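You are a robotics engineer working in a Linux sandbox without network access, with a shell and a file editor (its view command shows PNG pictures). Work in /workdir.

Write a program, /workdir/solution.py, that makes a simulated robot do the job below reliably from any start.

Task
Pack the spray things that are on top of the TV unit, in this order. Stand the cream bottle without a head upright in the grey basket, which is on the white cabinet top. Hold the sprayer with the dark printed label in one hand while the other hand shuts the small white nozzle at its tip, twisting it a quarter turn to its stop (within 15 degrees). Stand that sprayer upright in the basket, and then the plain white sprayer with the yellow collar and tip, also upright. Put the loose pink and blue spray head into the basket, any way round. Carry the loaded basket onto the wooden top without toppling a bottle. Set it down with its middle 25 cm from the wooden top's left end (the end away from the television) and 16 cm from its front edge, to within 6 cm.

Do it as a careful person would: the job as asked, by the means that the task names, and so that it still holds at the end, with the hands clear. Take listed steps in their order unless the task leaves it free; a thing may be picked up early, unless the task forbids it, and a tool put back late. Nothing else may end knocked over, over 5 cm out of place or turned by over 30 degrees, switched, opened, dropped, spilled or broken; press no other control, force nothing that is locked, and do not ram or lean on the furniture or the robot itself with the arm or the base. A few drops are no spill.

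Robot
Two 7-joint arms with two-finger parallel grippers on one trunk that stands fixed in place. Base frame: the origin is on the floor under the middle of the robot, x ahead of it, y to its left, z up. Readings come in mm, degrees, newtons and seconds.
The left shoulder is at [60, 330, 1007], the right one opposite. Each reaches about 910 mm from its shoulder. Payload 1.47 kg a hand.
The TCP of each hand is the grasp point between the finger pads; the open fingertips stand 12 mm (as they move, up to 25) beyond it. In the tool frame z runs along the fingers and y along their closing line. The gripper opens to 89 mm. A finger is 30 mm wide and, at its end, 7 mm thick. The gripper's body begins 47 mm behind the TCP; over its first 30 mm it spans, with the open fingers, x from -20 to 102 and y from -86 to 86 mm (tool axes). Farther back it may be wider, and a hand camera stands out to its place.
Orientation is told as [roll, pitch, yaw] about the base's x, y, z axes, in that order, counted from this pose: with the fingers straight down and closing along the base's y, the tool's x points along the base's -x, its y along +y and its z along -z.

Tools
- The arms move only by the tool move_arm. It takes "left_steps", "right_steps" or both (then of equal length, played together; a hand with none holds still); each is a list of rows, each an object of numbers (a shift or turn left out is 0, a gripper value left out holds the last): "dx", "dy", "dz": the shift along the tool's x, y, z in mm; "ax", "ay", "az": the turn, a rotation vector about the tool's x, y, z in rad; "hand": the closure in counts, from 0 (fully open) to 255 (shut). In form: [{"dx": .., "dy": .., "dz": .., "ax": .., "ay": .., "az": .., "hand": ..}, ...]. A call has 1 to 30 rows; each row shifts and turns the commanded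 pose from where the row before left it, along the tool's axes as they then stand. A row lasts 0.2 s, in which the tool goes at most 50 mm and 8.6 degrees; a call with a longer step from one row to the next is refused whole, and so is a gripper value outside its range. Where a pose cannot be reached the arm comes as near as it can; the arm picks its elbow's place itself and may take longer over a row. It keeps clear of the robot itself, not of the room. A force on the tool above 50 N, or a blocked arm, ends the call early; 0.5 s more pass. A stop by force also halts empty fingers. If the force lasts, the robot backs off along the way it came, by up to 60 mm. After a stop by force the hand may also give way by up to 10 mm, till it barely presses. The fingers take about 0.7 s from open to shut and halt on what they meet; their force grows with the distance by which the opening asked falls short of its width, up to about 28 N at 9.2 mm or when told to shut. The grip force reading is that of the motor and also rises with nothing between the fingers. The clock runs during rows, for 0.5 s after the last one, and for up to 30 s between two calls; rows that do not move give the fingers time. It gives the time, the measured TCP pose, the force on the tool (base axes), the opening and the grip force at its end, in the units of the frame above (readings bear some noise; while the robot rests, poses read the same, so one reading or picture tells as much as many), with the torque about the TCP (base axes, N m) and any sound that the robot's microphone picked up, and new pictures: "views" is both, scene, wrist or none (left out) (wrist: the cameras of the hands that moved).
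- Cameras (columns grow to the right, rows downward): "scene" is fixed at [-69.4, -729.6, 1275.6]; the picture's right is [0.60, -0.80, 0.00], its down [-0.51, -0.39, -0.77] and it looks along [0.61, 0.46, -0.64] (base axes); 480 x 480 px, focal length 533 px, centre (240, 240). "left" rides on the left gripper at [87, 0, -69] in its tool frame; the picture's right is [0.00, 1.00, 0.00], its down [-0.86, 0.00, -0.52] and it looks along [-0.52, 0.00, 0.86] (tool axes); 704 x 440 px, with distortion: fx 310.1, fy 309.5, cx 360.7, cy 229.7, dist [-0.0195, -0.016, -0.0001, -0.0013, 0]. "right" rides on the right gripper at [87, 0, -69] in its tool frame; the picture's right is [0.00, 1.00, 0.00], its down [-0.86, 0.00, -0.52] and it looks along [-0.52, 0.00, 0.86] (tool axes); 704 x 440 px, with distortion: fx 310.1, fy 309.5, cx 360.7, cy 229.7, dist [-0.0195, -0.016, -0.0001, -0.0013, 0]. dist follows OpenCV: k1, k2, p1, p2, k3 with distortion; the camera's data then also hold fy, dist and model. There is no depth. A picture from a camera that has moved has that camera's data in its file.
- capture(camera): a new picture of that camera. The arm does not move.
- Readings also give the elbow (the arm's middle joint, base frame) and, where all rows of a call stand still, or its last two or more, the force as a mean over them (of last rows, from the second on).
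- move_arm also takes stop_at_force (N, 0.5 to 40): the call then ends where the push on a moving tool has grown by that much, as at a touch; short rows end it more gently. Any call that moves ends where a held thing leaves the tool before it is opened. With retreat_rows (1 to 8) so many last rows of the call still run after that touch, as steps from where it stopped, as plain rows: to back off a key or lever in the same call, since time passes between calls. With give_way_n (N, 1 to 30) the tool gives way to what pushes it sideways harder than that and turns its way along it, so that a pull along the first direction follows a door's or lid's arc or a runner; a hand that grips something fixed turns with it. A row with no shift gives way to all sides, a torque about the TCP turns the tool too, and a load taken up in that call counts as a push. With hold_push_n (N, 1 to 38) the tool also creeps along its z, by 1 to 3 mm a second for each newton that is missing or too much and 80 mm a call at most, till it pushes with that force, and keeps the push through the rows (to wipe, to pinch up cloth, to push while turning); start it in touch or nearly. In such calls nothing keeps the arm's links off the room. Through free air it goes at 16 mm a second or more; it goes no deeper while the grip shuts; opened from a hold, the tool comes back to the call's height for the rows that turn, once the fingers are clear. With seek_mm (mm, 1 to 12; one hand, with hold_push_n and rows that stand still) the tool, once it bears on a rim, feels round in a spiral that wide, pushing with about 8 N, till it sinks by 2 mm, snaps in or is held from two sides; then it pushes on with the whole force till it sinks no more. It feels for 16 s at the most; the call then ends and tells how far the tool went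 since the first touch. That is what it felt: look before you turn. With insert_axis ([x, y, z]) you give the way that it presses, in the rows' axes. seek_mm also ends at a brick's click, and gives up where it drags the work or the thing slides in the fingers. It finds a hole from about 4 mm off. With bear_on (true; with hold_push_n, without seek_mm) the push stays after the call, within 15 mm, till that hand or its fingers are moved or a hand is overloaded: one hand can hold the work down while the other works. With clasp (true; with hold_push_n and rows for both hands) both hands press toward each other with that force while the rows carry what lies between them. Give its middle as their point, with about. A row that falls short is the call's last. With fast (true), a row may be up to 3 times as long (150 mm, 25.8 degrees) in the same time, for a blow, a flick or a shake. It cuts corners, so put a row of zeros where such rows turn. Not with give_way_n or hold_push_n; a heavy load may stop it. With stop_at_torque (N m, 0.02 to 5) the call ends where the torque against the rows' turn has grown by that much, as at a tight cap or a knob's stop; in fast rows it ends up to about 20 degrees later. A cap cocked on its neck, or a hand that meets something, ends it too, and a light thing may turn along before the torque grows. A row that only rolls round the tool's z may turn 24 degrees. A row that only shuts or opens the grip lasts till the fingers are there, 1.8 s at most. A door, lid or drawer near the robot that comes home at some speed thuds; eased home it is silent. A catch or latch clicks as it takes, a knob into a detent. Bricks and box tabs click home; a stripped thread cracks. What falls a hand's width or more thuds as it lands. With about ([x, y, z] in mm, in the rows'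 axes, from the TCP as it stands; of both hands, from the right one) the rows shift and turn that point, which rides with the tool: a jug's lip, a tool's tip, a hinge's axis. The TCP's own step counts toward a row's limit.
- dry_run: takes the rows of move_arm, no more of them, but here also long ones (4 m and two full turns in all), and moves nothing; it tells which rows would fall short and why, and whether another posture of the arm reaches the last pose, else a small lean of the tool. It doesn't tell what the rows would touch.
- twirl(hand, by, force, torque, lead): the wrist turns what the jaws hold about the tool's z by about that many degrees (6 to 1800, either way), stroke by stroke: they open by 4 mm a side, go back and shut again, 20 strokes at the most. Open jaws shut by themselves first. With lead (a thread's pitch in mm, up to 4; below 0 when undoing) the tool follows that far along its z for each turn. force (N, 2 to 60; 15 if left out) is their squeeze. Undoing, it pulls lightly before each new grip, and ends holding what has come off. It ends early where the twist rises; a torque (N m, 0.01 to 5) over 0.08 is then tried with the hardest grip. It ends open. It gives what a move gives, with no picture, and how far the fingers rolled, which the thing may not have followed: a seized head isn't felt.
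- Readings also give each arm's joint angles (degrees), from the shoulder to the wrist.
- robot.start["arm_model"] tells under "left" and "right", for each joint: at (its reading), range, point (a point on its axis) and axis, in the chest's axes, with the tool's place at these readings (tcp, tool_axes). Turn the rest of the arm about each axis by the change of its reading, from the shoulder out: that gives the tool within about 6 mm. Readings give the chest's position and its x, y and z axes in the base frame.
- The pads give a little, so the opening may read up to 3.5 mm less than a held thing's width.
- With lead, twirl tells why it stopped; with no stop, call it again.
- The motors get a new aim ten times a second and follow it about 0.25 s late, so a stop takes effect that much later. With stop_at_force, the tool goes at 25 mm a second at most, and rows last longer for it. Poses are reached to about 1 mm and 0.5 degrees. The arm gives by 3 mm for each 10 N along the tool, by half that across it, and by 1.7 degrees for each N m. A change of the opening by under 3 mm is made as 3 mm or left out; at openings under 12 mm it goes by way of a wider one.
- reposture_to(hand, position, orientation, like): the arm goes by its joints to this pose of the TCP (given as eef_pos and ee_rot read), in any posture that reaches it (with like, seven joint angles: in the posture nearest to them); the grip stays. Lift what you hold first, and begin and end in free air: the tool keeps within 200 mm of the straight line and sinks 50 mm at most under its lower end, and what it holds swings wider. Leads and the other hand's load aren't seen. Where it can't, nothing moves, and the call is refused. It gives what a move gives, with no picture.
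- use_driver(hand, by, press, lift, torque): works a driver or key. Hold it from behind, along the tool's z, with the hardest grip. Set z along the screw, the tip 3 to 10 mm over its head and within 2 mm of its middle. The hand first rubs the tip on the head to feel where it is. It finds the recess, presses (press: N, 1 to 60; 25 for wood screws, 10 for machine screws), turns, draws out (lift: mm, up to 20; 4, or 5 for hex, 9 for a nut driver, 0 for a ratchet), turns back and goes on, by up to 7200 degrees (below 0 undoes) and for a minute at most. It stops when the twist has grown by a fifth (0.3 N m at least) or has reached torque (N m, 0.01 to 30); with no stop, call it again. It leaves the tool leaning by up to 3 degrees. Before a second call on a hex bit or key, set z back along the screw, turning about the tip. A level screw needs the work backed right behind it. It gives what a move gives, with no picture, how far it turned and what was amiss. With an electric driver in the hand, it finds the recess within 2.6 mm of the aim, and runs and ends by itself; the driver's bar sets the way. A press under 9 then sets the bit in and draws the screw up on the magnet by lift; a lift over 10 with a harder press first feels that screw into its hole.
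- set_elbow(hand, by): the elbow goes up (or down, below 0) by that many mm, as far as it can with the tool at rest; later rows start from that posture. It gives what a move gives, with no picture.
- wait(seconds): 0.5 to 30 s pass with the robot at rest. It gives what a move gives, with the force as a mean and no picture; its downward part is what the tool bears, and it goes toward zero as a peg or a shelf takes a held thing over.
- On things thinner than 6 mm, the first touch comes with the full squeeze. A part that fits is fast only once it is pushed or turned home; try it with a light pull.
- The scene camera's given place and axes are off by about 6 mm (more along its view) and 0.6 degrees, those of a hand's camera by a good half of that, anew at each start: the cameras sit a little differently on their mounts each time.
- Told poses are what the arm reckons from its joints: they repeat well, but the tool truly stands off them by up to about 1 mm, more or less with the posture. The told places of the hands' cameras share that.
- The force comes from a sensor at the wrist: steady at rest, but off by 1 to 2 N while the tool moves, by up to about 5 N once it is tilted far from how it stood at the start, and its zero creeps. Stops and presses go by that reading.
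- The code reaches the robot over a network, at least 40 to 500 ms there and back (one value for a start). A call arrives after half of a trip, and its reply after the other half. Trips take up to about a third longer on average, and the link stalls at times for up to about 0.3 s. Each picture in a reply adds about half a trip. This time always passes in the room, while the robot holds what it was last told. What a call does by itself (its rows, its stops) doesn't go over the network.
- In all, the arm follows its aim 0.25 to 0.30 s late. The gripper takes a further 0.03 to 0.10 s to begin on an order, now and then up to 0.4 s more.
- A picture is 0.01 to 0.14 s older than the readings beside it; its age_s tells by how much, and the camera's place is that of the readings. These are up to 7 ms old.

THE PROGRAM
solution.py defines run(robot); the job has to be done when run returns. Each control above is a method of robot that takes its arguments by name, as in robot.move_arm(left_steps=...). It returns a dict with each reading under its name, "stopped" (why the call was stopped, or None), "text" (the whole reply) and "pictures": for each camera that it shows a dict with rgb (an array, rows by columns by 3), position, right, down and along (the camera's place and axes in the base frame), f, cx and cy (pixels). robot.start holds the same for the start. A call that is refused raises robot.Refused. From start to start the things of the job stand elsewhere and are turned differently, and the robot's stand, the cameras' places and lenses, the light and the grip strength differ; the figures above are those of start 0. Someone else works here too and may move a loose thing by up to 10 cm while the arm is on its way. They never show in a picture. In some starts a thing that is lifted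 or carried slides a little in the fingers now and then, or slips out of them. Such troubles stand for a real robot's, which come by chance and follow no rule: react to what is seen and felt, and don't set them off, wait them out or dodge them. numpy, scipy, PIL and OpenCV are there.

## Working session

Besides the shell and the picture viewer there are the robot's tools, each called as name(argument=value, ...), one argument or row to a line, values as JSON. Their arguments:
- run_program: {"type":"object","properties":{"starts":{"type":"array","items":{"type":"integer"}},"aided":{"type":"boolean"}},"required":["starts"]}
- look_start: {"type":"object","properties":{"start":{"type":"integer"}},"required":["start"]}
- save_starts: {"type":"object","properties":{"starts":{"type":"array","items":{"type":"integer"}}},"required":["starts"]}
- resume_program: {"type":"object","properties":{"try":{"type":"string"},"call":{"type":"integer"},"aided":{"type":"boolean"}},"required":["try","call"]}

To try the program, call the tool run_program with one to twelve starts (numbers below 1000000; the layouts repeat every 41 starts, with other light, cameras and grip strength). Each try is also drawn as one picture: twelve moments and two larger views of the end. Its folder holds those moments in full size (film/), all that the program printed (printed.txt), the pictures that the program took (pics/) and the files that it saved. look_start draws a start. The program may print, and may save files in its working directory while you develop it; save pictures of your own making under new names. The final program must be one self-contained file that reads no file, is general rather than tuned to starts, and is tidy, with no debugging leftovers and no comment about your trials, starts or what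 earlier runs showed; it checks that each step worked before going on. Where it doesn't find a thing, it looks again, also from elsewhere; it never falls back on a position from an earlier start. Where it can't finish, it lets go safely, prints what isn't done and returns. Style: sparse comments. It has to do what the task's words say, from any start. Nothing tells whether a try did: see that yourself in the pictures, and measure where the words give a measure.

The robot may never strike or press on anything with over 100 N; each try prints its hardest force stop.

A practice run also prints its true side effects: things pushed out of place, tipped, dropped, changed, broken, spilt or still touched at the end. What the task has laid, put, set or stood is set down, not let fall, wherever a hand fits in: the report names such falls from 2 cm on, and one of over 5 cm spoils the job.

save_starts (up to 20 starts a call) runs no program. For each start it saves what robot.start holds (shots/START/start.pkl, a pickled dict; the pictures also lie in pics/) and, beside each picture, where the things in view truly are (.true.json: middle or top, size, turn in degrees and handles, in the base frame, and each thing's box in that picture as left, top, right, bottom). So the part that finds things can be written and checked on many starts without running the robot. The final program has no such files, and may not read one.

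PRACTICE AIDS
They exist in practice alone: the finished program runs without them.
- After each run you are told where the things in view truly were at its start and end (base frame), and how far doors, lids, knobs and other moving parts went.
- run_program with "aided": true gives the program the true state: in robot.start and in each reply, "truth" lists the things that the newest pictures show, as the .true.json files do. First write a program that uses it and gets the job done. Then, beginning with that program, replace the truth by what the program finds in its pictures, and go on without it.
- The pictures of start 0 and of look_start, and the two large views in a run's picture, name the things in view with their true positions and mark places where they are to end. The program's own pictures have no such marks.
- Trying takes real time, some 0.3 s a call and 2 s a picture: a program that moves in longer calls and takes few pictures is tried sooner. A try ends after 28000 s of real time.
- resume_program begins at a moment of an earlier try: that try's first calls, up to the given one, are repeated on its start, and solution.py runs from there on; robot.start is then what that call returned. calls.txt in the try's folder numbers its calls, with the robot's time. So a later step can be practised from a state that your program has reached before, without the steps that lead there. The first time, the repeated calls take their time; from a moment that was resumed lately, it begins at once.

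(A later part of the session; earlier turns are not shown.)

```bash
cd /workdir && cat dev/q2_job.py
```

```text
# ---------------------------------------------------------------- the job

GOAL = np.array([160.0, -250.0])
PACKING = (*BOTTLES, SPRAY_HEAD)
TRIES = 8


class Job:
    def __init__(self, robot):
        self.scene, readings = Scene(), dict(robot.start)
        self.arms = left, right = [Arm(robot, readings, self.scene, side) for side in ("left", "right")]
        left.other, right.other = right, left
        self.lookout = Lookout(self.scene, self.arms)
        self.grips, self.grip_used, self.lifted = all_grips(), None, []
        self.nozzle_turned, self.nozzle_shut = 0, False

    def holder(self, name):
        return next((arm for arm in self.arms if arm.load and arm.load.name == name), None)

    def repeat(self, attempt, *arguments):
        """Repeats an attempt till it finds its work done."""
        for _ in range(TRIES):
            try:
                if attempt(*arguments):
                    return
            except Mishap as mishap:
                print(f"Trying again: {mishap}.")
        raise Mishap("too many tries")

    def pack(self, name):
        self.lookout.find_all()
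        if not self.holder(name):
            self.lookout.find(name)
            if self.scene.packed(name) and not self.needs_twist(name):
                return True
            self.pick(name, self.plan_pick(name))
        if self.needs_twist(name) and self.grip_used is self.grips[name][0]:
            self.shut_nozzle(self.holder(name))
        self.set_down(self.holder(name))
        return False

    def needs_twist(self, name):
        return name == LABELLED and not self.nozzle_shut

    def basket_places(self, name):
        if name == SPRAY_HEAD:
            return head_places(self.scene)
        return bottle_places(self.scene, name, self.arms[1].kinematics.shoulder)

    def plan_pick(self, name):
        """A grip that serves to pack the thing, or else one to put it where it can be gripped better."""
        families = self.grips[name]
        ways = fitting = ways_to_take(self.arms, name, families)
        if self.needs_twist(name):
            fitting = [way for way in ways if way.arm.side == "right" and way.grips is families[0]]
        plan = plan_transfer(fitting, name, *self.basket_places(name))
        if plan.cost > 7:
            aside = plan_transfer(ways, name, *free_places(self.scene, name))
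            aside.cost += 3 + 5 * self.lifted.count(name)
            plan = best_plan([plan, aside])
        if ways[0].cost.min() > 5 and name not in self.scene.contents():
            goals, cost = roomier_places(self.arms, name, families)
            if cost + 2.5 < ways[0].cost.min():
                self.move_basket(plan_carry(self.arms, self.grips[BASKET][0], goals))
                self.scene.unsure.add(name)
                raise Mishap(f"the basket was in the way of {name}")
        if plan.cost == np.inf:
            self.scene.unsure.add(name)
            raise Mishap(f"no hand can reach {name}")
        return plan

    def close_on(self, name, plan):
        """Goes to the planned grip, looking at the thing on the way, and shuts the hand on it."""
        arm, grips, planned = plan.arm, plan.grips, self.scene.poses[name]
        arm.other.park()
        arm.grip(grips.opening)
        arm.travel(grips.stops(self.scene, name, planned, plan.index)[0], plan.posture)
        for stage in ("hover", "near"):
            self.lookout.confirm(name, arm.look())
            hover, near, _, tool = grips.stops(self.scene, name, self.scene.poses[name], plan.index)[:4]
            distance, angle = near.gap(grips.stops(self.scene, name, planned, plan.index)[1])
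            if distance > 30 or angle > 20 or self.scene.gap(placed(tool, grips.spheres), (name,)) < 0:
                raise Mishap(f"{name} is not where it was")
            if stage == "near" or norm(hover.p - near.p) < 30:
                break
            arm.glide(near)
        arm.glide(near, tool.toward(near, 0.5))
        touched = arm.glide(tool, step=6, stop_at_force=7)
        if not touched or arm.is_at(tool):
            arm.grip(0)
            if max(0.45 * grips.width, grips.width - 9) < arm.opening < grips.width + 7:
                self.grip_used = grips
                return arm.take(name, grips.ways[plan.index])
        self.scene.unsure.add(name)
        self.withdraw(arm, grips.opening, near, hover)
        raise Mishap(f"the hand did not close well on {name}")

    def withdraw(self, arm, opening, near, hover):
        arm.grip(opening)
        arm.glide(near, hover, step=25)

    def pick(self, name, plan):
        self.close_on(name, plan)
        self.lifted.append(name)
        if name == SPRAY_HEAD:
            self.lookout.head_views = []
        arm = plan.arm
        arm.glide(*plan.grips.as_held(arm.load).stops(self.scene, name, arm.held, sway=plan.sway)[4::2], step=25)

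    def plan_set_down(self, arm):
        name = arm.load.name
        plan = Plan() if self.needs_twist(name) else plan_placing(arm, self.grip_used, *self.basket_places(name))
        if plan.cost == np.inf:
            plan = plan_placing(arm, self.grip_used, *free_places(self.scene, name))
        if plan.cost == np.inf:
            raise Mishap(f"there is no place for {name}")
        return plan

    def set_down(self, arm):
        name, plan = arm.load.name, self.plan_set_down(arm)
        above, basket = plan.grips.stops(self.scene, name, plan.goal)[-1], self.scene.poses[BASKET]
        arm.other.park()
        arm.travel(above, plan.posture)
        view = arm.look()
        self.lookout.check_hold(arm, [view])
        goal = plan.goal
        if self.scene.over_basket(goal.p):
            self.lookout.confirm(BASKET, view)
            goal = self.scene.poses[BASKET] @ basket.inverse @ goal
        hover, near, _, tool, *_, now_above = self.grip_used.as_held(arm.load).stops(self.scene, name, goal)
        distance, angle = now_above.gap(above)
        if distance > 40 or angle > 12:
            raise Mishap(f"the place for {name} has changed")
        arm.glide(now_above, tool.shifted(30 * UP), step=25)
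        touched = arm.glide(tool.shifted(-14 * UP), step=3, stop_at_force=3)
        early = arm.pose.p[2] - tool.p[2]
        if name != SPRAY_HEAD and not (touched and early < 27):
            arm.glide(now_above, step=25)
            raise Mishap(f"{name} did not come to stand where expected")
        arm.unload()
        self.withdraw(arm, self.grip_used.opening, near.shifted(early * UP), hover.shifted(early * UP))

    def shut_nozzle(self, holder):
        helper = holder.other
        station, posture, roll, helper_posture = plan_twist(holder)
        holder.travel(station @ holder.load.hold.inverse, posture)
        helper.grip(32)
        helper.travel(holder.held @ nozzle_tool(roll, 60), helper_posture)
        for _ in range(3):
            sprayer = self.lookout.check_nozzle(holder)
            helper.glide(sprayer @ nozzle_tool(roll, 60), sprayer @ nozzle_tool(roll, 20))
            try:
                if self.pinch_nozzle(helper, sprayer @ nozzle_tool(roll)):
                    self.twist(helper)
            finally:
                helper.grip(32)
                helper.glide(helper.pose.backed(60), step=20)
            holder.check_grip()
            if self.nozzle_shut:
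                return helper.park()
            helper.glide(sprayer @ nozzle_tool(roll, 60))
        raise Mishap("the nozzle did not come to its stop")

    def pinch_nozzle(self, helper, tool):
        """Shuts the fingers on the nozzle; a wider grip is on the head behind it, a narrower one on its very tip."""
        for _ in range(3):
            if helper.glide(tool, step=5, stop_at_force=6):
                return False
            helper.grip(0)
            if 13 < helper.opening < 16:
                return True
            tool = tool.backed(2.5 if helper.opening > 14.5 else -3)
            helper.grip(32)
        return False

    def twist(self, helper):
        """Turns the nozzle clockwise in small steps till the torque between the hands rises at its stop."""
        start = helper.pose

        def torque():
            helper.call("wait", seconds=0.5)
            return (helper.other.read("moment") - helper.read("moment")) @ start.R[:, 2] / 2

        rest, felt, steps = torque(), [], np.linspace(0, TWIST_STROKE, 12)
        for angle in steps[1:]:
            helper.glide(start @ Pose(np.zeros(3), yawed(angle)))
            felt.append(torque() - rest)
            if helper.opening < 11 or helper.other.opening < 11:
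                return
            self.nozzle_turned += steps[1]
            if felt[-1] > (np.median(felt[:-1]) + 0.05 if len(felt) > 3 else 0.14):
                self.nozzle_shut = self.nozzle_turned > 80
                return

    def move_basket(self, plan):
        if plan.cost == np.inf:
            self.scene.unsure.add(BASKET)
            raise Mishap("no hand can carry the basket")
        arm, goal = plan.arm, plan.goal
        self.close_on(BASKET, plan)
        try:
            path = basket_path(self.scene, arm.held, goal)
            arm.glide(path[0] @ arm.load.hold.inverse, step=8)
            arm.glide(*(path[1:] @ arm.load.hold.inverse), step=18)
        finally:
            self.lower(arm, plan.grips)

    def lower(self, arm, grips):
        """Sets what a hand holds straight down and takes the hand away."""
        if arm.load:
            bottom = arm.held.apply(SHAPES[arm.load.name].corners)[:, 2].min()
            arm.glide(arm.pose.shifted((CABINET_TOP - 15 - bottom) * UP), step=3, stop_at_force=5)
            arm.unload()
        near = arm.pose.backed(STANDOFF)
        self.withdraw(arm, grips.opening, near, near.shifted(max(ABOVE_THINGS + 25 - near.p[2], 0) * UP))

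    def delivered(self):
        return BASKET in self.scene.poses and norm(self.scene.room.local(self.scene.poses[BASKET].p)[:2] - GOAL) < 30

    def deliver(self):
        scene = self.scene
        self.lookout.find_all()
        if self.delivered():
            return True
        grips, = self.grips[BASKET]
        plan = plan_carry(self.arms, grips, scene.room @ level(grid(GOAL[:1], GOAL[1:], [90, -90]), WOOD_TOP))
        if plan.cost > 8 and scene.room.local(scene.poses[BASKET].p)[1] > 215:
            # Neither hand spans the whole way with ease, so the basket first comes nearer along the cabinet.
            halfway = plan_carry(self.arms, grips, scene.room @ level(grid([80], [190], [90, -90]), CABINET_TOP))
            halfway.cost += 4
            plan = best_plan([plan, halfway])
        self.move_basket(plan)
        return False

    def tidy_up(self):
        for arm in self.arms:
            try:
                if arm.load:
                    self.set_down(arm)
            except Mishap:
                self.lower(arm, self.grip_used)
            arm.park()

    def undone(self):
        known = set(self.scene.poses) - self.scene.unsure
        left = [f"packing {name}" for name in PACKING if name not in known or not self.scene.packed(name)]
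        return left + ["shutting the nozzle"] * (not self.nozzle_shut) + ["carrying the basket"] * (not self.delivered())

    def work(self):
        """Does the steps in their order, and again where the last look finds one undone."""
        self.repeat(self.lookout.survey)
        for _ in range(3):
            for name in PACKING:
                self.repeat(self.pack, name)
            self.repeat(self.deliver)
            self.repeat(self.lookout.review)
            if not self.undone():
                return


def run(robot):
    job = Job(robot)
    for stage in (job.work, job.tidy_up):
        try:
            stage()
        except Mishap as mishap:
            print(f"Stopping: {mishap}.")
    left = job.undone()
    print("Not done: " + ", ".join(left) + "." if left else "All done.")
```

```bash
cd /workdir && cat dev/q1_lookout.py
```

```text
# ---------------------------------------------------------------- looking

SURVEY = [(170, 170), (140, -130), (140, -400)]
CORNERS = [(260, 60), (260, 260), (60, 400), (30, 60), (260, -250), (30, -300)]
LEAST_MATCH = {CREAM: 0.33, LABELLED: 0.33, PLAIN: 0.33, SPRAY_HEAD: 0.4, BASKET: 0.4}


class Lookout:
    """Keeps the scene in line with what the hands' cameras see."""

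    def __init__(self, scene, arms):
        self.scene, self.arms = scene, arms
        self.first_views = [arm.view(arm.readings["pictures"][arm.side]) for arm in arms]
        self.head_views, self.watched = [], set(SHAPES)

    def look_at(self, target, distance, earlier=(), skip=()):
        """A view of a point by the free hand best placed for it, keeping above things that may be anywhere."""
        self.scene.furniture["unseen"] = UNSEEN
        try:
            cost, tool, posture, arm = min(((*arm.viewpoint(target, distance, earlier, skip), arm)
                                            for arm in self.arms if not arm.load), key=lambda option: option[0])
            if cost == np.inf:
                raise Mishap("no hand can get a view")
            if norm(arm.other.pose.p - tool.p) < 330:
                arm.other.park()
            arm.rise()
            arm.travel(tool, posture)
        finally:
            del self.scene.furniture["unseen"]
        return arm.look()

    def survey(self):
        scene, views = self.scene, list(self.first_views)
        scene.room, quality = find_room(views)
        for spot in SURVEY + CORNERS:
            if spot in SURVEY or quality < 1:
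                views.append(self.look_at(scene.room.at([*spot, WOOD_TOP]), 500))
                scene.room, quality = find_room(views)
        if quality < 1:
            raise Mishap("the furniture is not to be seen")
        for name in (BASKET, *BOTTLES, SPRAY_HEAD):
            if name in scene.unsure and not self.detect(name, views) and name != SPRAY_HEAD:
                self.find(name)
        return True

    def detect(self, name, views):
        """Searches the views for a thing, and tells whether it was found."""
        scene = self.scene
        if name == BASKET:
            pose, quality = find_basket(scene, views, scene.spots(14), np.arange(0, 180, 7.5))
            found = {name: pose} if quality > LEAST_MATCH[name] else {}
        elif name == SPRAY_HEAD:
            found = self.study_head(views)
        else:
            held = [arm.load.name for arm in self.arms if arm.load]
            missing = [each for each in BOTTLES if each not in scene.poses and each not in held]
            found = find_bottles(scene, views, scene.spots(8), missing)
        for each, pose in found.items():
            scene.put(each, pose)
        return name in found

    def study_head(self, views):
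        """Looks at the pinkest spot from several sides till the loose head's pose is clear."""
        scene, close = self.scene, []
        spot = pink_spot(scene, views, scene.spots(6))
        while spot is not None and len(close) < 4:
            close.append(self.look_at(spot, 330, close))
            spot = pink_spot(scene, close, scene.spots(6))
            if spot is not None and len(close) > 1:
                pose, quality = find_head(scene, close, spot)
                if quality > (0.48 if len(close) < 4 else 0.35):
                    self.head_views = close
                    return {SPRAY_HEAD: pose}
        return {}

    def find(self, name):
        """Makes sure of a thing: from where a hand is, then from round its last place, then all over the tops."""
        scene, views = self.scene, []
        if name not in scene.unsure:
            return
        targets = [scene.room.at([*spot, WOOD_TOP]) for spot in SURVEY + CORNERS]
        if name in scene.poses:
            last = scene.poses[name].at(BODY)
            if self.follow(name, min(self.arms, key=lambda arm: norm(arm.pose.p - last)).look()):
                return
            targets = [last, last] + sorted(targets, key=lambda target: norm(target - last))
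            if name != BASKET:
                del scene.poses[name]
        for target in targets:
            views.append(self.look_at(target, 430, views[-1:], (BASKET,) * (name == BASKET)))
            if (len(views) > 1 or name not in BOTTLES) and self.detect(name, views[-3:]):
                return
        raise Mishap(f"{name} is nowhere to be seen")

    def find_all(self):
        for name in SHAPES:
            if name in self.scene.poses:
                self.find(name)

    def match(self, name, view):
        """A thing's pose and how well it matches in one view, near where it is believed to be; None out of sight."""
        scene, believed = self.scene, self.scene.poses[name]
        if outline_score(scene, name, believed, [view], 0)[1] < 240:
            return None
        best = fit_resting(scene, name, believed, [view])
        if name == BASKET and best[1] < 0.56:
            spots = believed.p + grid(*[np.arange(-112, 113, 14)] * 2, [0])
            other = find_basket(scene, [view], spots, bearing(believed.R[:, 0]) + np.arange(-30, 31, 7.5))
            best = other if other[1] > best[1] + 0.08 else best
        return best

    def follow(self, name, view):
        """Updates a thing's pose from one view. False if it is gone, None if its place is out of sight."""
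        match = self.match(name, view)
        if match is None or match[1] < LEAST_MATCH[name]:
            return match and False
        pose = match[0]
        if name == SPRAY_HEAD and self.head_views:
            joint, quality = fit_resting(self.scene, name, pose, [view, view, *self.head_views], 3)
            if quality > LEAST_MATCH[name] and norm(joint.p - pose.p) < 6:
                pose = joint
        self.scene.put(name, pose)
        return True

    def confirm(self, name, view):
        """Checks that a thing and those round it still are where they were."""
        if self.follow(name, view) is False:
            self.scene.unsure.add(name)
            raise Mishap(f"{name} is not where it was")
        for other in sorted(self.watched.intersection(self.scene.poses) - {name}):
            pose, quality = self.match(other, view) or (self.scene.poses[other], 1)
            if quality < LEAST_MATCH[other] - 0.08 or norm(pose.p - self.scene.poses[other].p) > 20:
                self.watched.remove(other)
                self.scene.unsure.add(other)
                raise Mishap(f"{other} seems to have moved")

    def check_hold(self, arm, views):
        """Finds how a thing sits in a hand; it then counts as hiding what lies behind it in these views."""
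        pose, quality = fit_held(self.scene, arm.load, arm.pose, views)
        if quality > 0.28:
            arm.load.hold = arm.pose.inverse @ pose
        for view in views:
            view.blockers = np.r_[view.blockers, placed(arm.held, arm.load.spheres + [0, 0, 0, 10])]

    def check_nozzle(self, holder):
        views = [holder.look(), holder.other.look()]
        self.check_hold(holder, views)
        return holder.held.shifted(nozzle_hole(holder.held, *views) - holder.held.at(NOZZLE_HOLE))

    def review(self):
        view = self.look_at(self.scene.poses[BASKET].at(BODY), 430, skip=tuple(SHAPES))
        self.scene.unsure.update([name for name in SHAPES if not self.follow(name, view)])
        self.find_all()
        return True
```

```bash
cd /workdir && cat dev/p1_base.py dev/p2_kin.py dev/p3_shapes.py
```

```text
import copy
import itertools
from dataclasses import dataclass

import cv2
import numpy as np
from scipy import ndimage
from scipy.sparse.csgraph import dijkstra
from scipy.spatial import ConvexHull
from scipy.spatial.distance import cdist
from scipy.spatial.transform import Rotation

UP = np.array([0.0, 0.0, 1.0])
DOWNWARD = np.diag([-1.0, 1.0, -1.0])


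class Mishap(Exception):
    """A step went wrong; it may be tried again after a new look."""


# ---------------------------------------------------------------- geometry

def unit(v):
    v = np.asarray(v, float)
    return v / np.maximum(np.linalg.norm(v, axis=-1, keepdims=True), 1e-9)


def norm(v):
    return np.linalg.norm(v, axis=-1)


def turn(axis, degrees):
    vector = unit(axis) * np.radians(np.asarray(degrees, float))[..., None]
    return Rotation.from_rotvec(vector.reshape(-1, 3)).as_matrix().reshape(vector.shape + (3,))


def yawed(degrees):
    return turn(UP, degrees)


def angle_between(a, b):
    return np.degrees(np.arccos(np.clip(np.sum(unit(a) * unit(b), -1), -1, 1)))


def bearing(v):
    return np.degrees(np.arctan2(v[..., 1], v[..., 0]))


def wrap(degrees, period=360):
    return (degrees + period / 2) % period - period / 2


def ramp(values, low, high):
    return np.clip((values - low) / (high - low), 0, 1)


def grid(*ranges):
    return np.stack(np.meshgrid(*ranges, indexing="ij"), -1).reshape(-1, len(ranges)).astype(float)


def lines(*chains, step=4.0):
    """Points along polylines, and beside each the point a millimetre further on."""
    points, ahead = [], []
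    for chain in chains:
        for a, b in itertools.pairwise(np.asarray(chain, float)):
            count = max(1, round(norm(b - a) / step))
            points.append(a + (np.arange(count)[:, None] + 0.5) / count * (b - a))
            ahead.append(points[-1] + unit(b - a))
    return np.concatenate(points), np.concatenate(ahead)


def peaks(rows, scores, apart, count):
    """The best rows that differ from each other by more than apart in some column."""
    found, scores = [], scores.copy()
    while len(found) < count and np.isfinite(scores).any():
        found.append(rows[np.argmax(scores)])
        scores[(np.abs(rows - found[-1]) <= apart).all(1)] = -np.inf
    return np.array(found)


def cheapest(costs, count):
    order = np.argsort(costs)[:count]
    return order[np.isfinite(costs[order])]


def aim(heading, tilt, roll):
    """Tool axes: fingers tilted from straight down toward a heading; at roll 180 the camera is on top."""
    return yawed(heading) @ turn([0, -1, 0], tilt) @ yawed(roll) @ DOWNWARD


@dataclass
class Pose:
    p: np.ndarray
    R: np.ndarray

    def __post_init__(self):
        self.p, self.R = np.asarray(self.p, float), np.asarray(self.R, float)
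        batch = np.broadcast_shapes(self.p.shape[:-1], self.R.shape[:-2])
        self.p, self.R = np.broadcast_to(self.p, batch + (3,)), np.broadcast_to(self.R, batch + (3, 3))

    def __matmul__(self, other):
        return Pose(self.p + (self.R @ other.p[..., None])[..., 0], self.R @ other.R)

    def __getitem__(self, index):
        return Pose(self.p[index], self.R[index])

    def __len__(self):
        return len(self.p)

    @property
    def inverse(self):
        back = np.swapaxes(self.R, -1, -2)
        return Pose(-(back @ self.p[..., None])[..., 0], back)

    @property
    def tilt(self):
        return angle_between(self.R[..., 2], UP)

    def apply(self, points):
        return points @ np.swapaxes(self.R, -1, -2) + self.p[..., None, :]

    def at(self, point):
        return self.p + self.R @ np.asarray(point, float)

    def local(self, points):
        return (points - self.p) @ self.R

    def shifted(self, by):
        return Pose(self.p + by, self.R)

    def backed(self, distance):
        return Pose(self.p - np.asarray(distance)[..., None] * self.R[..., 2], self.R)

    def toward(self, other, share):
        twist = Rotation.from_matrix(self.R.T @ other.R).as_rotvec()
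        share = np.asarray(share, float)[..., None]
        return Pose(self.p + share * (other.p - self.p), self.R @ Rotation.from_rotvec(share * twist).as_matrix())

    def gap(self, other):
        return norm(self.p - other.p), np.degrees(Rotation.from_matrix(self.inverse.R @ other.R).magnitude())


def stack(poses):
    return Pose(np.array([pose.p for pose in poses]), np.array([pose.R for pose in poses]))


def pairs(first, second):
    """Every pose of the first batch composed with every pose of the second."""
    both = first[:, None] @ second[None]
    return Pose(both.p.reshape(-1, 3), both.R.reshape(-1, 3, 3))


def level(rows, height):
    """Upright poses from rows of x, y and yaw."""
    rows = np.asarray(rows, float)
    return Pose(rows * [1, 1, 0] + np.multiply.outer(height, UP), yawed(rows[..., 2]))


# ---------------------------------------------------------------- kinematics

def spin(R):
    """Rotation vectors of turns by less than half a circle."""
    skew = (R - np.swapaxes(R, -1, -2))[..., [2, 0, 1], [1, 2, 0]]
    return unit(skew) * np.arctan2(norm(skew), np.trace(R, axis1=-2, axis2=-1) - 1)[..., None]


class Kinematics:
    def __init__(self, model, chest):
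        self.zero = np.array(model["at"])
        self.low, self.high = np.array(model["range"]).T
        self.points = chest.apply(np.array(model["point"]))
        self.axes = unit(model["axis"]) @ chest.R.T
        self.tool = chest @ Pose(model["tcp"], Rotation.from_matrix(np.array(model["tool_axes"]).T).as_matrix())
        self.cross = np.cross(np.eye(3), self.axes[:, None])
        self.shoulder = self.points[0]
        self.sense = np.sign(self.axes[0, 2])

    def forward(self, q):
        """The tool's poses and the joints' points and axes for rows of joint angles."""
        angle = np.radians(q - self.zero)[..., None, None]
        turns = np.eye(3) + np.sin(angle) * self.cross + (1 - np.cos(angle)) * (self.cross @ self.cross)
        R, shift = np.eye(3)[None], np.zeros((len(q), 3))
        points, axes = np.empty((len(q), 7, 3)), np.empty((len(q), 7, 3))
        for i in range(7):
            points[:, i], axes[:, i] = R @ self.points[i] + shift, R @ self.axes[i]
            R = R @ turns[:, i]
            shift = points[:, i] - R @ self.points[i]
        return Pose(R @ self.tool.p + shift, R @ self.tool.R), points, axes

    def solve(self, goal, q, rest=None, rounds=32):
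        """Joint angles for the goals, from the seeds q; the free elbow is drawn toward rest."""
        q = np.array(q, float)
        pull = np.array([0.0, 0.0, 1.0, 0.0, 0.6, 0.0, 0.0])
        for k in range(rounds):
            tool, points, axes = self.forward(q)
            error = np.c_[(goal.p - tool.p) / 300, spin(goal.R @ tool.inverse.R)]
            J = np.concatenate([np.cross(axes, tool.p[:, None] - points) / 300, axes], 2)
            drift = np.zeros_like(q)
            if rest is not None and k < rounds - 8:
                cramp = np.maximum(self.low + 25 - q, 0) - np.maximum(q - self.high + 25, 0)
                drift = np.radians(0.25 * pull * (rest - q) + 0.5 * cramp)
            residue = error - np.einsum("nij,ni->nj", J, drift)
            step = drift + (J @ np.linalg.solve(np.swapaxes(J, 1, 2) @ J + 4e-4 * np.eye(6), residue[..., None]))[..., 0]
            step *= np.minimum(1, 0.35 / (np.abs(step).max(1, keepdims=True) + 1e-9))
            if rest is None and np.abs(error).max() < 5e-4:
                break
            q = np.clip(q + np.degrees(step), self.low + 4, self.high - 4)
        return q, np.abs(error).max(1) < 2e-3

    def seeds(self, goal):
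        """Elbow-up postures near each goal: with a straight wrist, and with the wrist bent either way."""
        upper, fore = 298.0, 351.0
        reach = goal.backed(247).p - self.shoulder
        out, drop = norm(reach[:, :2]) - 60, -reach[:, 2]
        span = np.clip(np.hypot(out, drop), 200, upper + fore - 5)
        q = np.zeros((len(reach), 7))
        q[:, 0] = self.sense * bearing(reach)
        q[:, 1] = 80 + np.degrees(np.arctan2(drop, out) - np.arccos((upper**2 + span**2 - fore**2) / (2 * upper * span)))
        q[:, 3] = 203 - np.degrees(np.arccos((upper**2 + fore**2 - span**2) / (2 * upper * fore)))
        tool, _, axes = self.forward(q)
        bend = np.cross(axes[:, 5], tool.R[..., 2])
        ahead, down, aside = (np.sum(goal.R[..., 2] * v, 1) for v in (tool.R[..., 2], bend, np.cross(axes[:, 4], bend)))
        q = np.array([q, q, q])
        q[0, :, 5] = np.degrees(np.arctan2(down, ahead))
        for seed, sign in zip(q[1:], (1, -1)):
            seed[:, 4], seed[:, 5] = np.degrees([np.arctan2(sign * aside, sign * down),
                                                 sign * np.arctan2(np.hypot(down, aside), ahead)])
        for seed in q:
            tool, _, axes = self.forward(seed)
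            seed[:, 6] = np.degrees(np.arctan2(np.sum(np.cross(tool.R[..., 0], goal.R[..., 0]) * axes[:, 6], 1),
                                               np.sum(tool.R[..., 0] * goal.R[..., 0], 1)))
        return np.clip(q.reshape(-1, 7), self.low + 10, self.high - 10)

    def strain(self, q):
        """Grows toward the joints' ends, the stretched arm and twisted postures."""
        cramp = np.maximum(30 - np.minimum(q - self.low, self.high - q), 0) / [16, 16, 16, 24, 16, 16, 16]
        stretch = np.maximum(75 - q[:, 3], 0) / 22
        return (cramp**2).sum(1) + stretch**2 + (q[:, 2] / 80) ** 2 + (q[:, 4] / 110) ** 2 + np.where(q[:, 3] < 36, np.inf, 0)

    def postures(self, goal):
        """The easiest posture for each goal, and its strain (infinite out of reach)."""
        each = np.arange(len(goal))
        q, reached = self.solve(goal[np.tile(each, 3)], self.seeds(goal), rest=np.zeros(7))
        strain = np.where(reached, self.strain(q), np.inf)
        best = strain.reshape(3, -1).argmin(0) * len(each) + each
        return q[best], strain[best]


# ---------------------------------------------------------------- shapes (mm)

WOOD_TOP, CABINET_TOP, BASKET_FLOOR = 442.0, 420.0, 3.0
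WALL, CABINET_FRONT, CABINET_LEFT, CABINET_RIGHT = 315.0, -60.0, 589.0, -591.0
RIM, RIM_HEIGHT, HANDLE_HEIGHT, RIM_CORNER, FLARE = np.array([166.0, 124.0]), 89.0, 107.0, 45.0, 0.24
NOZZLE, NOZZLE_AXIS = np.array([48.5, 0, 203.0]), unit([0.929, 0, 0.37])
MOUNT = Pose([86.7, 0, -69.7], np.array([[0, 1, 0], [-0.856, 0, -0.517], [-0.517, 0, 0.856]]).T)
COLLAR = np.array([0, 0, 149.0])
TUBE = np.array([[-10, 0, 45], [-10, 0, 0], [-12, 0, -30], [-16, 0, -60], [-22, 0, -94.0]])
HEAD_WEIGHT = np.array([0, 0, 68.0])


def rod(start, direction, profile, sides=28):
    """Corners of a round part; the profile lists (distance along it, radius)."""
    direction = unit(direction)
    across = unit(np.cross(direction, [0, 1, 0]))
    spokes = turn(direction, np.arange(sides) * 360 / sides) @ across
    return np.concatenate([np.asarray(start, float) + s * direction + r * spokes for s, r in profile])


def slab(outline, half):
    return np.array([[x, y, z] for x, z in outline for y in (-half, half)], float)


def thinned(points, cell):
    points = np.random.default_rng(0).permutation(points)
    return points[np.unique(np.round(points / cell), axis=0, return_index=True)[1]]


class Shape:
    """A rigid thing as named convex parts, with its distance field, points of its skin and points inside."""
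    CELL = 2.5

    def __init__(self, parts):
        self.names, self.parts = zip(*parts)
        self.corners = np.concatenate(self.parts)
        self.origin = self.corners.min(0) - 12 * self.CELL
        cells = np.ceil((self.corners.max(0) - self.origin) / self.CELL).astype(int) + 13
        centres = self.origin + self.CELL * np.moveaxis(np.indices(cells), 0, -1)
        owner = np.full(cells, "", "U8")
        for name, part in parts:
            near = ((centres > part.min(0) - 1) & (centres < part.max(0) + 1)).all(-1)
            planes = np.unique(ConvexHull(part).equations.round(3), axis=0)
            owner[near] = np.where((centres[near] @ planes[:, :3].T + planes[:, 3] < 0.5).all(1), name, owner[near])
        depth = ndimage.distance_transform_edt(owner != "")
        self.field = (self.CELL * (ndimage.distance_transform_edt(owner == "") - depth)).astype(np.float32)
        self.field -= np.sign(self.field) * self.CELL / 4
        self.skin = thinned(centres[depth == 1], 13)
        self.cores = {name: thinned(centres[(owner == name) & (depth > 1)], 11) for name in self.names}

    def distance(self, points):
        cell = (points - self.origin) / self.CELL
        inner = np.clip(cell, 0, np.array(self.field.shape) - 1)
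        return self.field[tuple(np.moveaxis(np.rint(inner).astype(int), -1, 0))] + 0.8 * self.CELL * norm(cell - inner)

    def outline(self, pose, view, step=4.0):
        """Points of the shape that lie on its parts' outlines in a view, each with a point just ahead."""
        hulls, chains = [], []
        for part in self.parts:
            pixels = view.project(pose.apply(part)).astype(np.float32)
            order = cv2.convexHull(pixels, returnPoints=False)[:, 0]
            hulls.append(pixels[order])
            chains.append(part[np.r_[order, order[0]]])
        depths = [norm(pose.at(part.mean(0)) - view.pose.p) for part in self.parts]
        points, ahead, owners = [], [], []
        for i, chain in enumerate(chains):
            p, a = lines(chain, step=step)
            pixels, keep = view.project(pose.apply(p)), np.ones(len(p), bool)
            for j, hull in enumerate(hulls):
                if j != i and (depths[j] < depths[i] or self.names[j] == self.names[i]):
                    side, offset = unit(np.roll(hull, -1, 0) - hull), pixels[:, None] - hull
                    keep &= (side[:, 0] * offset[..., 1] - side[:, 1] * offset[..., 0]).min(1) < -0.5
            points.append(p[keep])
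            ahead.append(a[keep])
            owners += [self.names[i]] * keep.sum()
        return np.concatenate(points), np.concatenate(ahead), np.array(owners)


BOTTLE_PARTS = [("bottle", rod([0, 0, 0], UP, [(0, 42), (3, 45), (66, 45.5), (72, 43), (80, 36), (97, 20)], 40)),
                ("bottle", rod([0, 0, 0], UP, [(97, 19.8), (139, 15.5)], 20))]
BOTTLE = Shape(BOTTLE_PARTS + [("bottle", rod([0, 0, 0], UP, [(139, 11.8), (155, 11.8)], 16))])
SPRAYER_PARTS = BOTTLE_PARTS + [
    ("yellow", rod([0, 0, 0], UP, [(139, 16.5), (157, 16.5), (159, 14.5)], 20)),
    ("head", rod([0, 0, 0], UP, [(159, 10), (170, 10)], 12)),
    ("head", slab([(-11.5, 170), (-11.5, 183), (0, 191), (14, 180), (11, 170)], 9.5)),
    ("head", slab([(0, 191), (40.5, 208), (45, 196), (14, 180)], 9.5)),
    ("head", slab([(3, 193), (-8, 193), (-19, 189), (-18, 187), (0, 190)], 7.5)),
    ("head", slab([(-19, 189), (-29, 181), (-38, 171), (-36.5, 170), (-18, 187)], 7.5))]
TIP = rod(NOZZLE, NOZZLE_AXIS, [(-6, 7.2), (3.5, 7.2), (6.5, 4.5)], 12)
SPRAYER, YELLOW_TIPPED = (Shape(SPRAYER_PARTS + [(colour, TIP)]) for colour in ("white", "yellow"))
SPRAYER_TOP = Shape(SPRAYER_PARTS[len(BOTTLE_PARTS):] + [("white", TIP)])
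HEAD = Shape([
    ("blue", slab([(-28, 74), (-20, 91), (0, 94), (10, 94), (10, 68), (-20, 67)], 11)),
    ("blue", slab([(10, 94), (20, 94), (38, 90), (38, 74), (10, 73)], 10)),
    ("blue", slab([(-22, 89), (-37, 73), (-26, 73)], 8)),
    ("blue", rod([-10, 0, 0], UP, [(57, 10), (68, 10)], 10)),
    ("pink", rod([-10, 0, 0], UP, [(38, 16.5), (55, 16.5), (57, 14)], 14)),
    ("pink", rod([0, 0, 64], [1, 0, 0], [(0, 4), (16, 4)], 6)),
    ("pink", slab([(17, 74), (25, 74), (25, 58), (14, 58)], 5.5)),
    ("pink", slab([(25, 58), (39, 22), (35, 21), (21, 42), (14, 58)], 5.5)),
    ("pink", rod([38, 0, 82], [1, 0, 0], [(0, 7.5), (8, 7.5), (11, 5)], 8))] + [
    ("tube", rod(a, b - a, [(0, 2.2), (norm(b - a), 2.2)], 6)) for a, b in itertools.pairwise(TUBE)])


def basket_loop(height=RIM_HEIGHT, inset=0.0, step=6.0):
    """Points round the basket's wall at a height, and their level outward normals."""
    radius = RIM_CORNER - FLARE * (RIM_HEIGHT - height) - inset
    angles = np.radians(np.add.outer(np.arange(4) * 90, np.linspace(0, 90, 8)))
    centres = np.array([[1, 1], [-1, 1], [-1, -1], [1, -1]])[:, None] * (RIM - RIM_CORNER)
    loop = (centres + radius * np.stack([np.cos(angles), np.sin(angles)], -1)).reshape(-1, 2)
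    loop = np.c_[loop, np.full(len(loop), height)]
    points, ahead = lines(np.r_[loop, loop[:1]], step=step)
    return points, np.cross(ahead - points, UP)


def rim_height(points):
    handle = (np.abs(points[..., 0]) > 120) * np.cos(np.minimum(np.abs(points[..., 1]) / 68, 1) * np.pi / 2) ** 2
    return RIM_HEIGHT + (HANDLE_HEIGHT - RIM_HEIGHT) * handle


def past_rim(points):
    """Level distance of points outside the rim's outline (below 0 inside), in the basket's frame."""
    corner = np.abs(points[..., :2]) - (RIM - RIM_CORNER)
    return norm(np.maximum(corner, 0)) + np.minimum(corner.max(-1), 0) - RIM_CORNER


class Basket:
    rim, outward = basket_loop(step=15)
    rim[:, 2] = rim_height(rim)
    skin = corners = np.r_[rim, basket_loop(0, 4, step=25)[0]]

    @staticmethod
    def distance(points):
        beyond, height = past_rim(points), np.clip(points[..., 2], 0, rim_height(points) - 3)
        across = beyond + 4 + FLARE * np.maximum(RIM_HEIGHT - height, 0)
        return np.hypot(0.97 * across, points[..., 2] - height) - 3

    @staticmethod
    def outline(_pose, _view, step):
        rim = basket_loop(step=step)[0]
        rim[:, 2] = rim_height(rim)
        return rim, rim + unit(np.roll(rim, -1, 0) - np.roll(rim, 1, 0)), np.full(len(rim), "rim")


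CREAM, LABELLED, PLAIN = "the cream bottle", "the labelled sprayer", "the plain sprayer"
SPRAY_HEAD, BASKET = "the pink and blue spray head", "the basket"
BOTTLES = (CREAM, LABELLED, PLAIN)
SHAPES = {BASKET: Basket, CREAM: BOTTLE, LABELLED: SPRAYER, PLAIN: YELLOW_TIPPED, SPRAY_HEAD: HEAD}
```

```bash
cd /workdir && cat dev/p4_view.py dev/p5_find.py dev/p6_scene.py
```

```text
# ---------------------------------------------------------------- pictures

def blur(image, sigma):
    return cv2.GaussianBlur(image, (0, 0), sigma)


def slopes(image):
    return cv2.Sobel(image, cv2.CV_32F, 1, 0, scale=1 / 8), cv2.Sobel(image, cv2.CV_32F, 0, 1, scale=1 / 8)


class View:
    """A hand camera's picture with its place, and the maps that the fits read."""

    def __init__(self, picture, shift=(0, 0, 0), hidden=()):
        R = Rotation.from_matrix(np.array([picture[k] for k in ("right", "down", "along")]).T).as_matrix()
        self.pose = Pose(np.array(picture["position"]) + R @ np.array(shift, float), R)
        self.focal = np.array([picture["f"], picture.get("fy", picture["f"])])
        self.centre = np.array([picture["cx"], picture["cy"]])
        self.dist = np.array(picture.get("dist", np.zeros(5)), float)
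        self.rgb = np.asarray(picture["rgb"])
        self.size = np.array(self.rgb.shape[1::-1])
        self.seen = np.zeros(self.rgb.shape[:2], np.float32)
        self.seen[3:-3, 3:-3] = 1
        for part in hidden:
            if (self.pose.local(part)[:, 2] > 15).all():
                cv2.fillConvexPoly(self.seen, cv2.convexHull(self.project(part).astype(np.int32)), 0)
        self.log = np.log(blur(self.rgb.astype(np.float32), 0.8) + 12)
        self.light = self.log.mean(2)
        self.maps, self.blockers = {}, np.zeros((0, 4))

    def project(self, points):
        return self.pixels(self.pose.local(points))

    def pixels(self, local):
        depth = np.maximum(local[..., 2], 1.0)
        x, y = local[..., 0] / depth, local[..., 1] / depth
        k1, k2, p1, p2, k3 = self.dist
        r = np.minimum(x * x + y * y, 2.6)
        scale = 1 + r * (k1 + r * (k2 + r * k3))
        return np.stack([x * scale + 2 * p1 * x * y + p2 * (r + 2 * x * x),
                         y * scale + p1 * (r + 2 * y * y) + 2 * p2 * x * y], -1) * self.focal + self.centre

    def rays(self, pixels):
        matrix = np.array([[self.focal[0], 0, self.centre[0]], [0, self.focal[1], self.centre[1]], [0, 0, 1]])
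        flat = cv2.undistortPoints(np.asarray(pixels, float).reshape(-1, 1, 2), matrix, self.dist)[:, 0]
        return unit(np.c_[flat, np.ones(len(flat))]) @ self.pose.R.T

    def shows(self, points):
        """Whether points lie in the picture, and behind neither the fingers nor the other arm."""
        way, centres = unit(points - self.pose.p), self.blockers[:, :3] - self.pose.p
        depth = way @ centres.T
        blocked = (norm(centres) ** 2 - depth ** 2 < self.blockers[:, 3] ** 2) & (depth > 0) \
            & (depth < norm(points - self.pose.p)[..., None])
        return (self.read("visible", self.project(points)) > 0.9) & ~blocked.any(-1)

    def map(self, name, sigma=0):
        """A map by its name; "x slope" is the direction in which map x rises, longer at clear edges."""
        if (name, sigma) not in self.maps:
            if sigma:
                image = blur(self.map(name), sigma)
            else:
                image = getattr(self, "_" + name.split()[0])().astype(np.float32)
                if name.endswith("slope"):
                    image = np.dstack(slopes(image))
                    image /= norm(image)[..., None] + (0.15 if name == "light slope" else 0.04)
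                image *= self.seen if image.ndim == 2 else self.seen[..., None]
            self.maps[name, sigma] = image
        return self.maps[name, sigma]

    def read(self, name, pixels, sigma=0):
        image = self.map(name, sigma)
        flat = np.clip(pixels.reshape(-1, 2), -9, 2000).astype(np.float32)
        grid = np.resize(flat, (len(flat) // 1000 + 1, 1000, 2))
        values = cv2.remap(image, grid, None, cv2.INTER_LINEAR).reshape((-1,) + image.shape[2:])
        return values[:len(flat)].reshape(pixels.shape[:-1] + image.shape[2:])

    def edges(self, points, ahead, sigma, hue="rim"):
        """How well edges follow the short lines from points to ahead; with a hue, more where it rises on their right."""
        pixels = self.project(points)
        x, y = np.moveaxis(unit(self.project(ahead) - pixels), -1, 0)
        edge = self.read("edge", pixels, sigma)
        along = edge[..., 0] * (y * y - x * x) - edge[..., 1] * 2 * x * y
        if hue == "rim":
            return along
        slope = self.read(hue + " slope", pixels, sigma)
        return 0.4 * along + 0.8 * (slope[..., 1] * x - slope[..., 0] * y)

    def _visible(self):
        return self.seen.copy()

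    def _light(self):
        return self.light - np.median(self.light)

    def _warm(self):
        return self.log[..., 0] - self.log[..., 2]

    def _texture(self):
        dx, dy = slopes(self.light)
        xx, xy, yy = blur(dx * dx, 3), blur(dx * dy, 3), blur(dy * dy, 3)
        weaker = np.sqrt(np.maximum((xx + yy) / 2 - np.hypot((xx - yy) / 2, xy), 0))
        return ramp(weaker - np.median(weaker), 0.002, 0.025)

    def _edge(self):
        dx, dy = slopes(np.dstack([self.light, 0.6 * blur(self.log[..., 1] - self.log[..., 2], 0.8)]))
        a, b = (dx * dx - dy * dy).sum(2), 2 * (dx * dy).sum(2)
        power = np.hypot(a, b) + 1e-9
        return np.dstack([a, b]) * (1 / (np.sqrt(power) * (np.sqrt(power) + 0.04)))[..., None]

    def _pale(self):
        return self.log[..., 2] - np.median(self.log[..., 2])

    def _red(self):
        return self.log[..., 0] - np.median(self.log[..., 0])

    def _yellow(self):
        red, green, blue = np.moveaxis(self.log, 2, 0)
        return ramp(green - blue - 2 * np.maximum(red - green, 0), 0.3, 1.0)

    def _pink(self):
        red, green, blue = np.moveaxis(self.log, 2, 0)
        return ramp(np.minimum(red - green, blue - green + 0.1), 0.06, 0.26) * ramp(red, 3.7, 4.1)

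    def _blue(self):
        red, green, blue = np.moveaxis(self.log, 2, 0)
        return ramp(blue - red, 0.33, 0.65) * ramp(green - red, 0.05, 0.2)


def search(score, start, spread, rounds=8, count=160, seed=0):
    """Cross-entropy search for the numbers that score best; score takes rows of them."""
    rng = np.random.default_rng(seed)
    best = mean = np.array(start, float)
    cover = np.diag(np.array(spread, float) ** 2)
    for _ in range(rounds):
        tries = np.r_[[best, mean], rng.multivariate_normal(mean, cover, count)]
        scores = score(tries)
        elite = tries[np.argsort(-scores)[:count // 7]]
        cover = 0.75 * (elite - mean).T @ (elite - mean) / len(elite) + 0.15 * cover
        best, mean = elite[0], elite.mean(0)
    return best, scores.max()


# ---------------------------------------------------------------- finding things

def mount_error(views):
    """How far a hand's camera sits off its told place, from the open fingers' outline."""
    points, ahead = lines([(16.2, 50.9, 0), (16.2, 50.9, 9.3), (16.2, 46.5, 9.3)], [(13.3, 44, 9.9), (-11.2, 44, 9.9)],
                          [(-13.2, 44, 7.9), (-13.2, 44, -22)], step=1.0)
    mirror = np.array([1, -1, 1])
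    points, ahead = MOUNT.local(np.r_[points, ahead * mirror]), MOUNT.local(np.r_[ahead, points * mirror])

    def score(shifts, sigma):
        total = 0
        for view in views:
            pixels = view.pixels(points - shifts[:, None])
            way, rise = unit(view.pixels(ahead - shifts[:, None]) - pixels), view.read("light slope", pixels, sigma)
            total += (rise[..., 1] * way[..., 0] - rise[..., 0] * way[..., 1]).mean(1) / len(views)
        return total

    shift, _ = search(lambda shifts: score(shifts, 3), np.zeros(3), [3] * 3)
    shift, quality = search(lambda shifts: score(shifts, 0), shift, [0.7] * 3)
    return shift if quality > 0.3 else np.zeros(3)


def in_batches(score, rows, size=2000):
    return np.concatenate([score(rows[i:i + size]) for i in range(0, len(rows), size)])


def find_room(views):
    """The room's frame: on the floor under the wooden top's front left corner."""
    wood = lines([(0, CABINET_RIGHT, WOOD_TOP), (0, 0, WOOD_TOP)], step=15), \
        lines([(0, 0, WOOD_TOP), (WALL, 0, WOOD_TOP)], step=8)
    cabinet = [(0, CABINET_RIGHT), (CABINET_FRONT, CABINET_RIGHT), (CABINET_FRONT, CABINET_LEFT), (WALL, CABINET_LEFT)]
    edges = wood + (lines([(x, y, CABINET_TOP) for x, y in cabinet], step=25),
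                    lines([(WALL, 0, WOOD_TOP), (WALL, -550, WOOD_TOP)], step=30))

    def score(rows, sigma):
        poses, total = level(rows, 0), 0
        for view in views:
            for points, ahead in edges:
                total += view.edges(poses.apply(points), poses.apply(ahead), sigma).mean(1)
            for points, ahead in wood:
                out = np.cross(UP, ahead - points) * (5 + 3 * sigma)
                inner, outer = (view.project(poses.apply(points + side * out)) for side in (-1, 1))
                step = view.read("warm", inner, 1.5) - view.read("warm", outer, 1.5)
                total += (np.clip(step / 0.3, -1, 1) * view.read("visible", inner) * view.read("visible", outer)).mean(1)
        return total / len(views)

    rows = grid(np.arange(250, 700, 8.0), np.arange(-350, 250, 8.0), [-4, 0, 4])
    starts = peaks(rows, in_batches(lambda part: score(part, 3), rows), [25, 25, 10], 3)
    fits = [search(lambda part: score(part, 2), row, [5, 5, 1.5], count=80) for row in starts]
    row, quality = search(lambda part: score(part, 0), max(fits, key=lambda fit: fit[1])[0], [2, 2, 0.3], count=80)
    return level(row, 0), quality


# ---------------------------------------------------------------- clearance

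FAR = 3000
FURNITURE = {
    "wall": ((WALL, -FAR, 0), (FAR, FAR, FAR)),
    "cabinet": ((CABINET_FRONT, -FAR, 0), (WALL, CABINET_LEFT, CABINET_TOP - 3)),
    "wood": ((0, -FAR, 0), (WALL, 0, WOOD_TOP - 3)),
    "switches": ((WALL - 24, 38, 580), (FAR, 187, 674)),
    "television": ((170, -FAR, 0), (FAR, -570, 915)),
    "television foot": ((55, -FAR, 0), (FAR, -645, 500)),
    "cloth": ((175, 360, 0), (FAR, 520, 440)),
}
UNSEEN = ((0, -600, 0), (FAR, 500, 650))
ROBOT = [((-FAR, -FAR, 660), (175, FAR, 745)), ((-FAR, 240, 660), (145, 420, 1080)), ((-FAR, -420, 660), (145, -240, 1080))]
ABOVE_THINGS = WOOD_TOP + 230


def box_distance(points, low, high):
    beyond = np.maximum(np.array(low) - points, points - np.array(high))
    return norm(np.maximum(beyond, 0)) + np.minimum(beyond.max(-1), 0)


def fingertip(opening):
    return 25 - 13 * (opening / 89) ** 2


def hand_spheres(opening, closing_to=None):
    """Spheres round a hand in its tool frame, as rows of x, y, z and radius."""
    half, tip = opening / 2, fingertip(opening if closing_to is None else closing_to)
    knuckle = [np.interp(opening, [0, 37, 89], place) for place in ([41, 58, 76], [-40, -50, -70])]
    side = [(x, half + 6.5, tip - back, 6.5) for x in (-9, 0, 9) for back in (6, 18, 30)]
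    side += [(x, y, z, 11) for x in (-7, 7) for y, z in ((half + 15, tip - 45), knuckle)]
    side += [(0, 30, -78, 23), (0, 27, -105, 27), (0, 14, -140, 38)]
    middle = [(0, 0, -78, 23), (0, 0, -185, 46), (0, 0, -235, 50), (-45, 0, -150, 27),
              (86, 0, -73, 24), (62, 0, -95, 15), (40, 0, -115, 15)]
    return np.r_[side, np.array(side) * [1, -1, 1, 1], middle]


def padded(points, radius):
    return np.c_[points, np.full(len(points), radius)]


def placed(poses, spheres):
    centres = poses.apply(spheres[:, :3])
    return np.concatenate([centres, np.broadcast_to(spheres[:, 3:], centres.shape[:-1] + (1,))], -1)


def crowding(gap, least=2.5, ample=22):
    return np.where(gap < least, np.inf, (np.maximum(ample - gap, 0) / 11) ** 2)


class Scene:
    """Where the room and the loose things are believed to be."""

    def __init__(self):
        self.room = None
        self.poses = {}
        self.unsure = set(SHAPES)
        self.furniture = dict(FURNITURE)

    def distance(self, points, skip=()):
        local = self.room.local(points)
        fields = [box_distance(local, *box) for name, box in self.furniture.items() if name not in skip]
        fields += [box_distance(points, *box) for box in ROBOT]
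        fields += [SHAPES[name].distance(pose.local(points)) for name, pose in self.poses.items() if name not in skip]
        return np.min(fields, 0)

    def gap(self, spheres, skip=()):
        return (self.distance(spheres[..., :3], skip) - spheres[..., 3]).min(-1)

    def hides(self, eye, points, skip=()):
        """Whether something stands between an eye and each point."""
        way = unit(eye - points)[..., None, :] * np.arange(12, 260, 7.0)[:, None]
        return self.distance(points[..., None, :] + way, (*skip, "unseen", "switches")).min(-1) < 1

    def spots(self, step):
        """Points all over the two tops."""
        return self.room.apply(grid(np.arange(CABINET_FRONT, WALL, step), np.arange(CABINET_RIGHT, CABINET_LEFT, step), [0]))

    def over_basket(self, points, inset=15):
        if BASKET not in self.poses:
            return np.zeros(np.shape(points)[:-1], bool)
        return past_rim(self.poses[BASKET].local(points)) < -inset

    def surface(self, points):
        """The height of the furniture under points."""
        local = self.room.local(points)
        return np.where((local[..., 0] > 0) & (local[..., 1] < 0), WOOD_TOP, CABINET_TOP)

    def ground(self, points):
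        floor = self.poses[BASKET].p[2] + BASKET_FLOOR if BASKET in self.poses else 0
        return np.where(self.over_basket(points), floor, self.surface(points))

    def packed(self, name):
        pose = self.poses[name]
        if name == SPRAY_HEAD:
            middle = pose.at([0, 0, 0])
            return self.over_basket(middle, 5) and self.over_basket(pose.at(HEAD_WEIGHT)) \
                and pose.at(HEAD_WEIGHT)[2] < self.ground(middle) + RIM_HEIGHT
        return self.over_basket(pose.p, 45) and pose.tilt < 12

    def put(self, name, pose):
        if name == BASKET and name in self.poses:
            change = pose @ self.poses[BASKET].inverse
            self.poses.update({each: change @ self.poses[each] for each in self.contents()})
        self.poses[name] = pose
        self.unsure.discard(name)

    def contents(self):
        return [name for name, pose in self.poses.items()
                if name != BASKET and self.over_basket(pose.at(HEAD_WEIGHT if name == SPRAY_HEAD else 50 * UP))]
```

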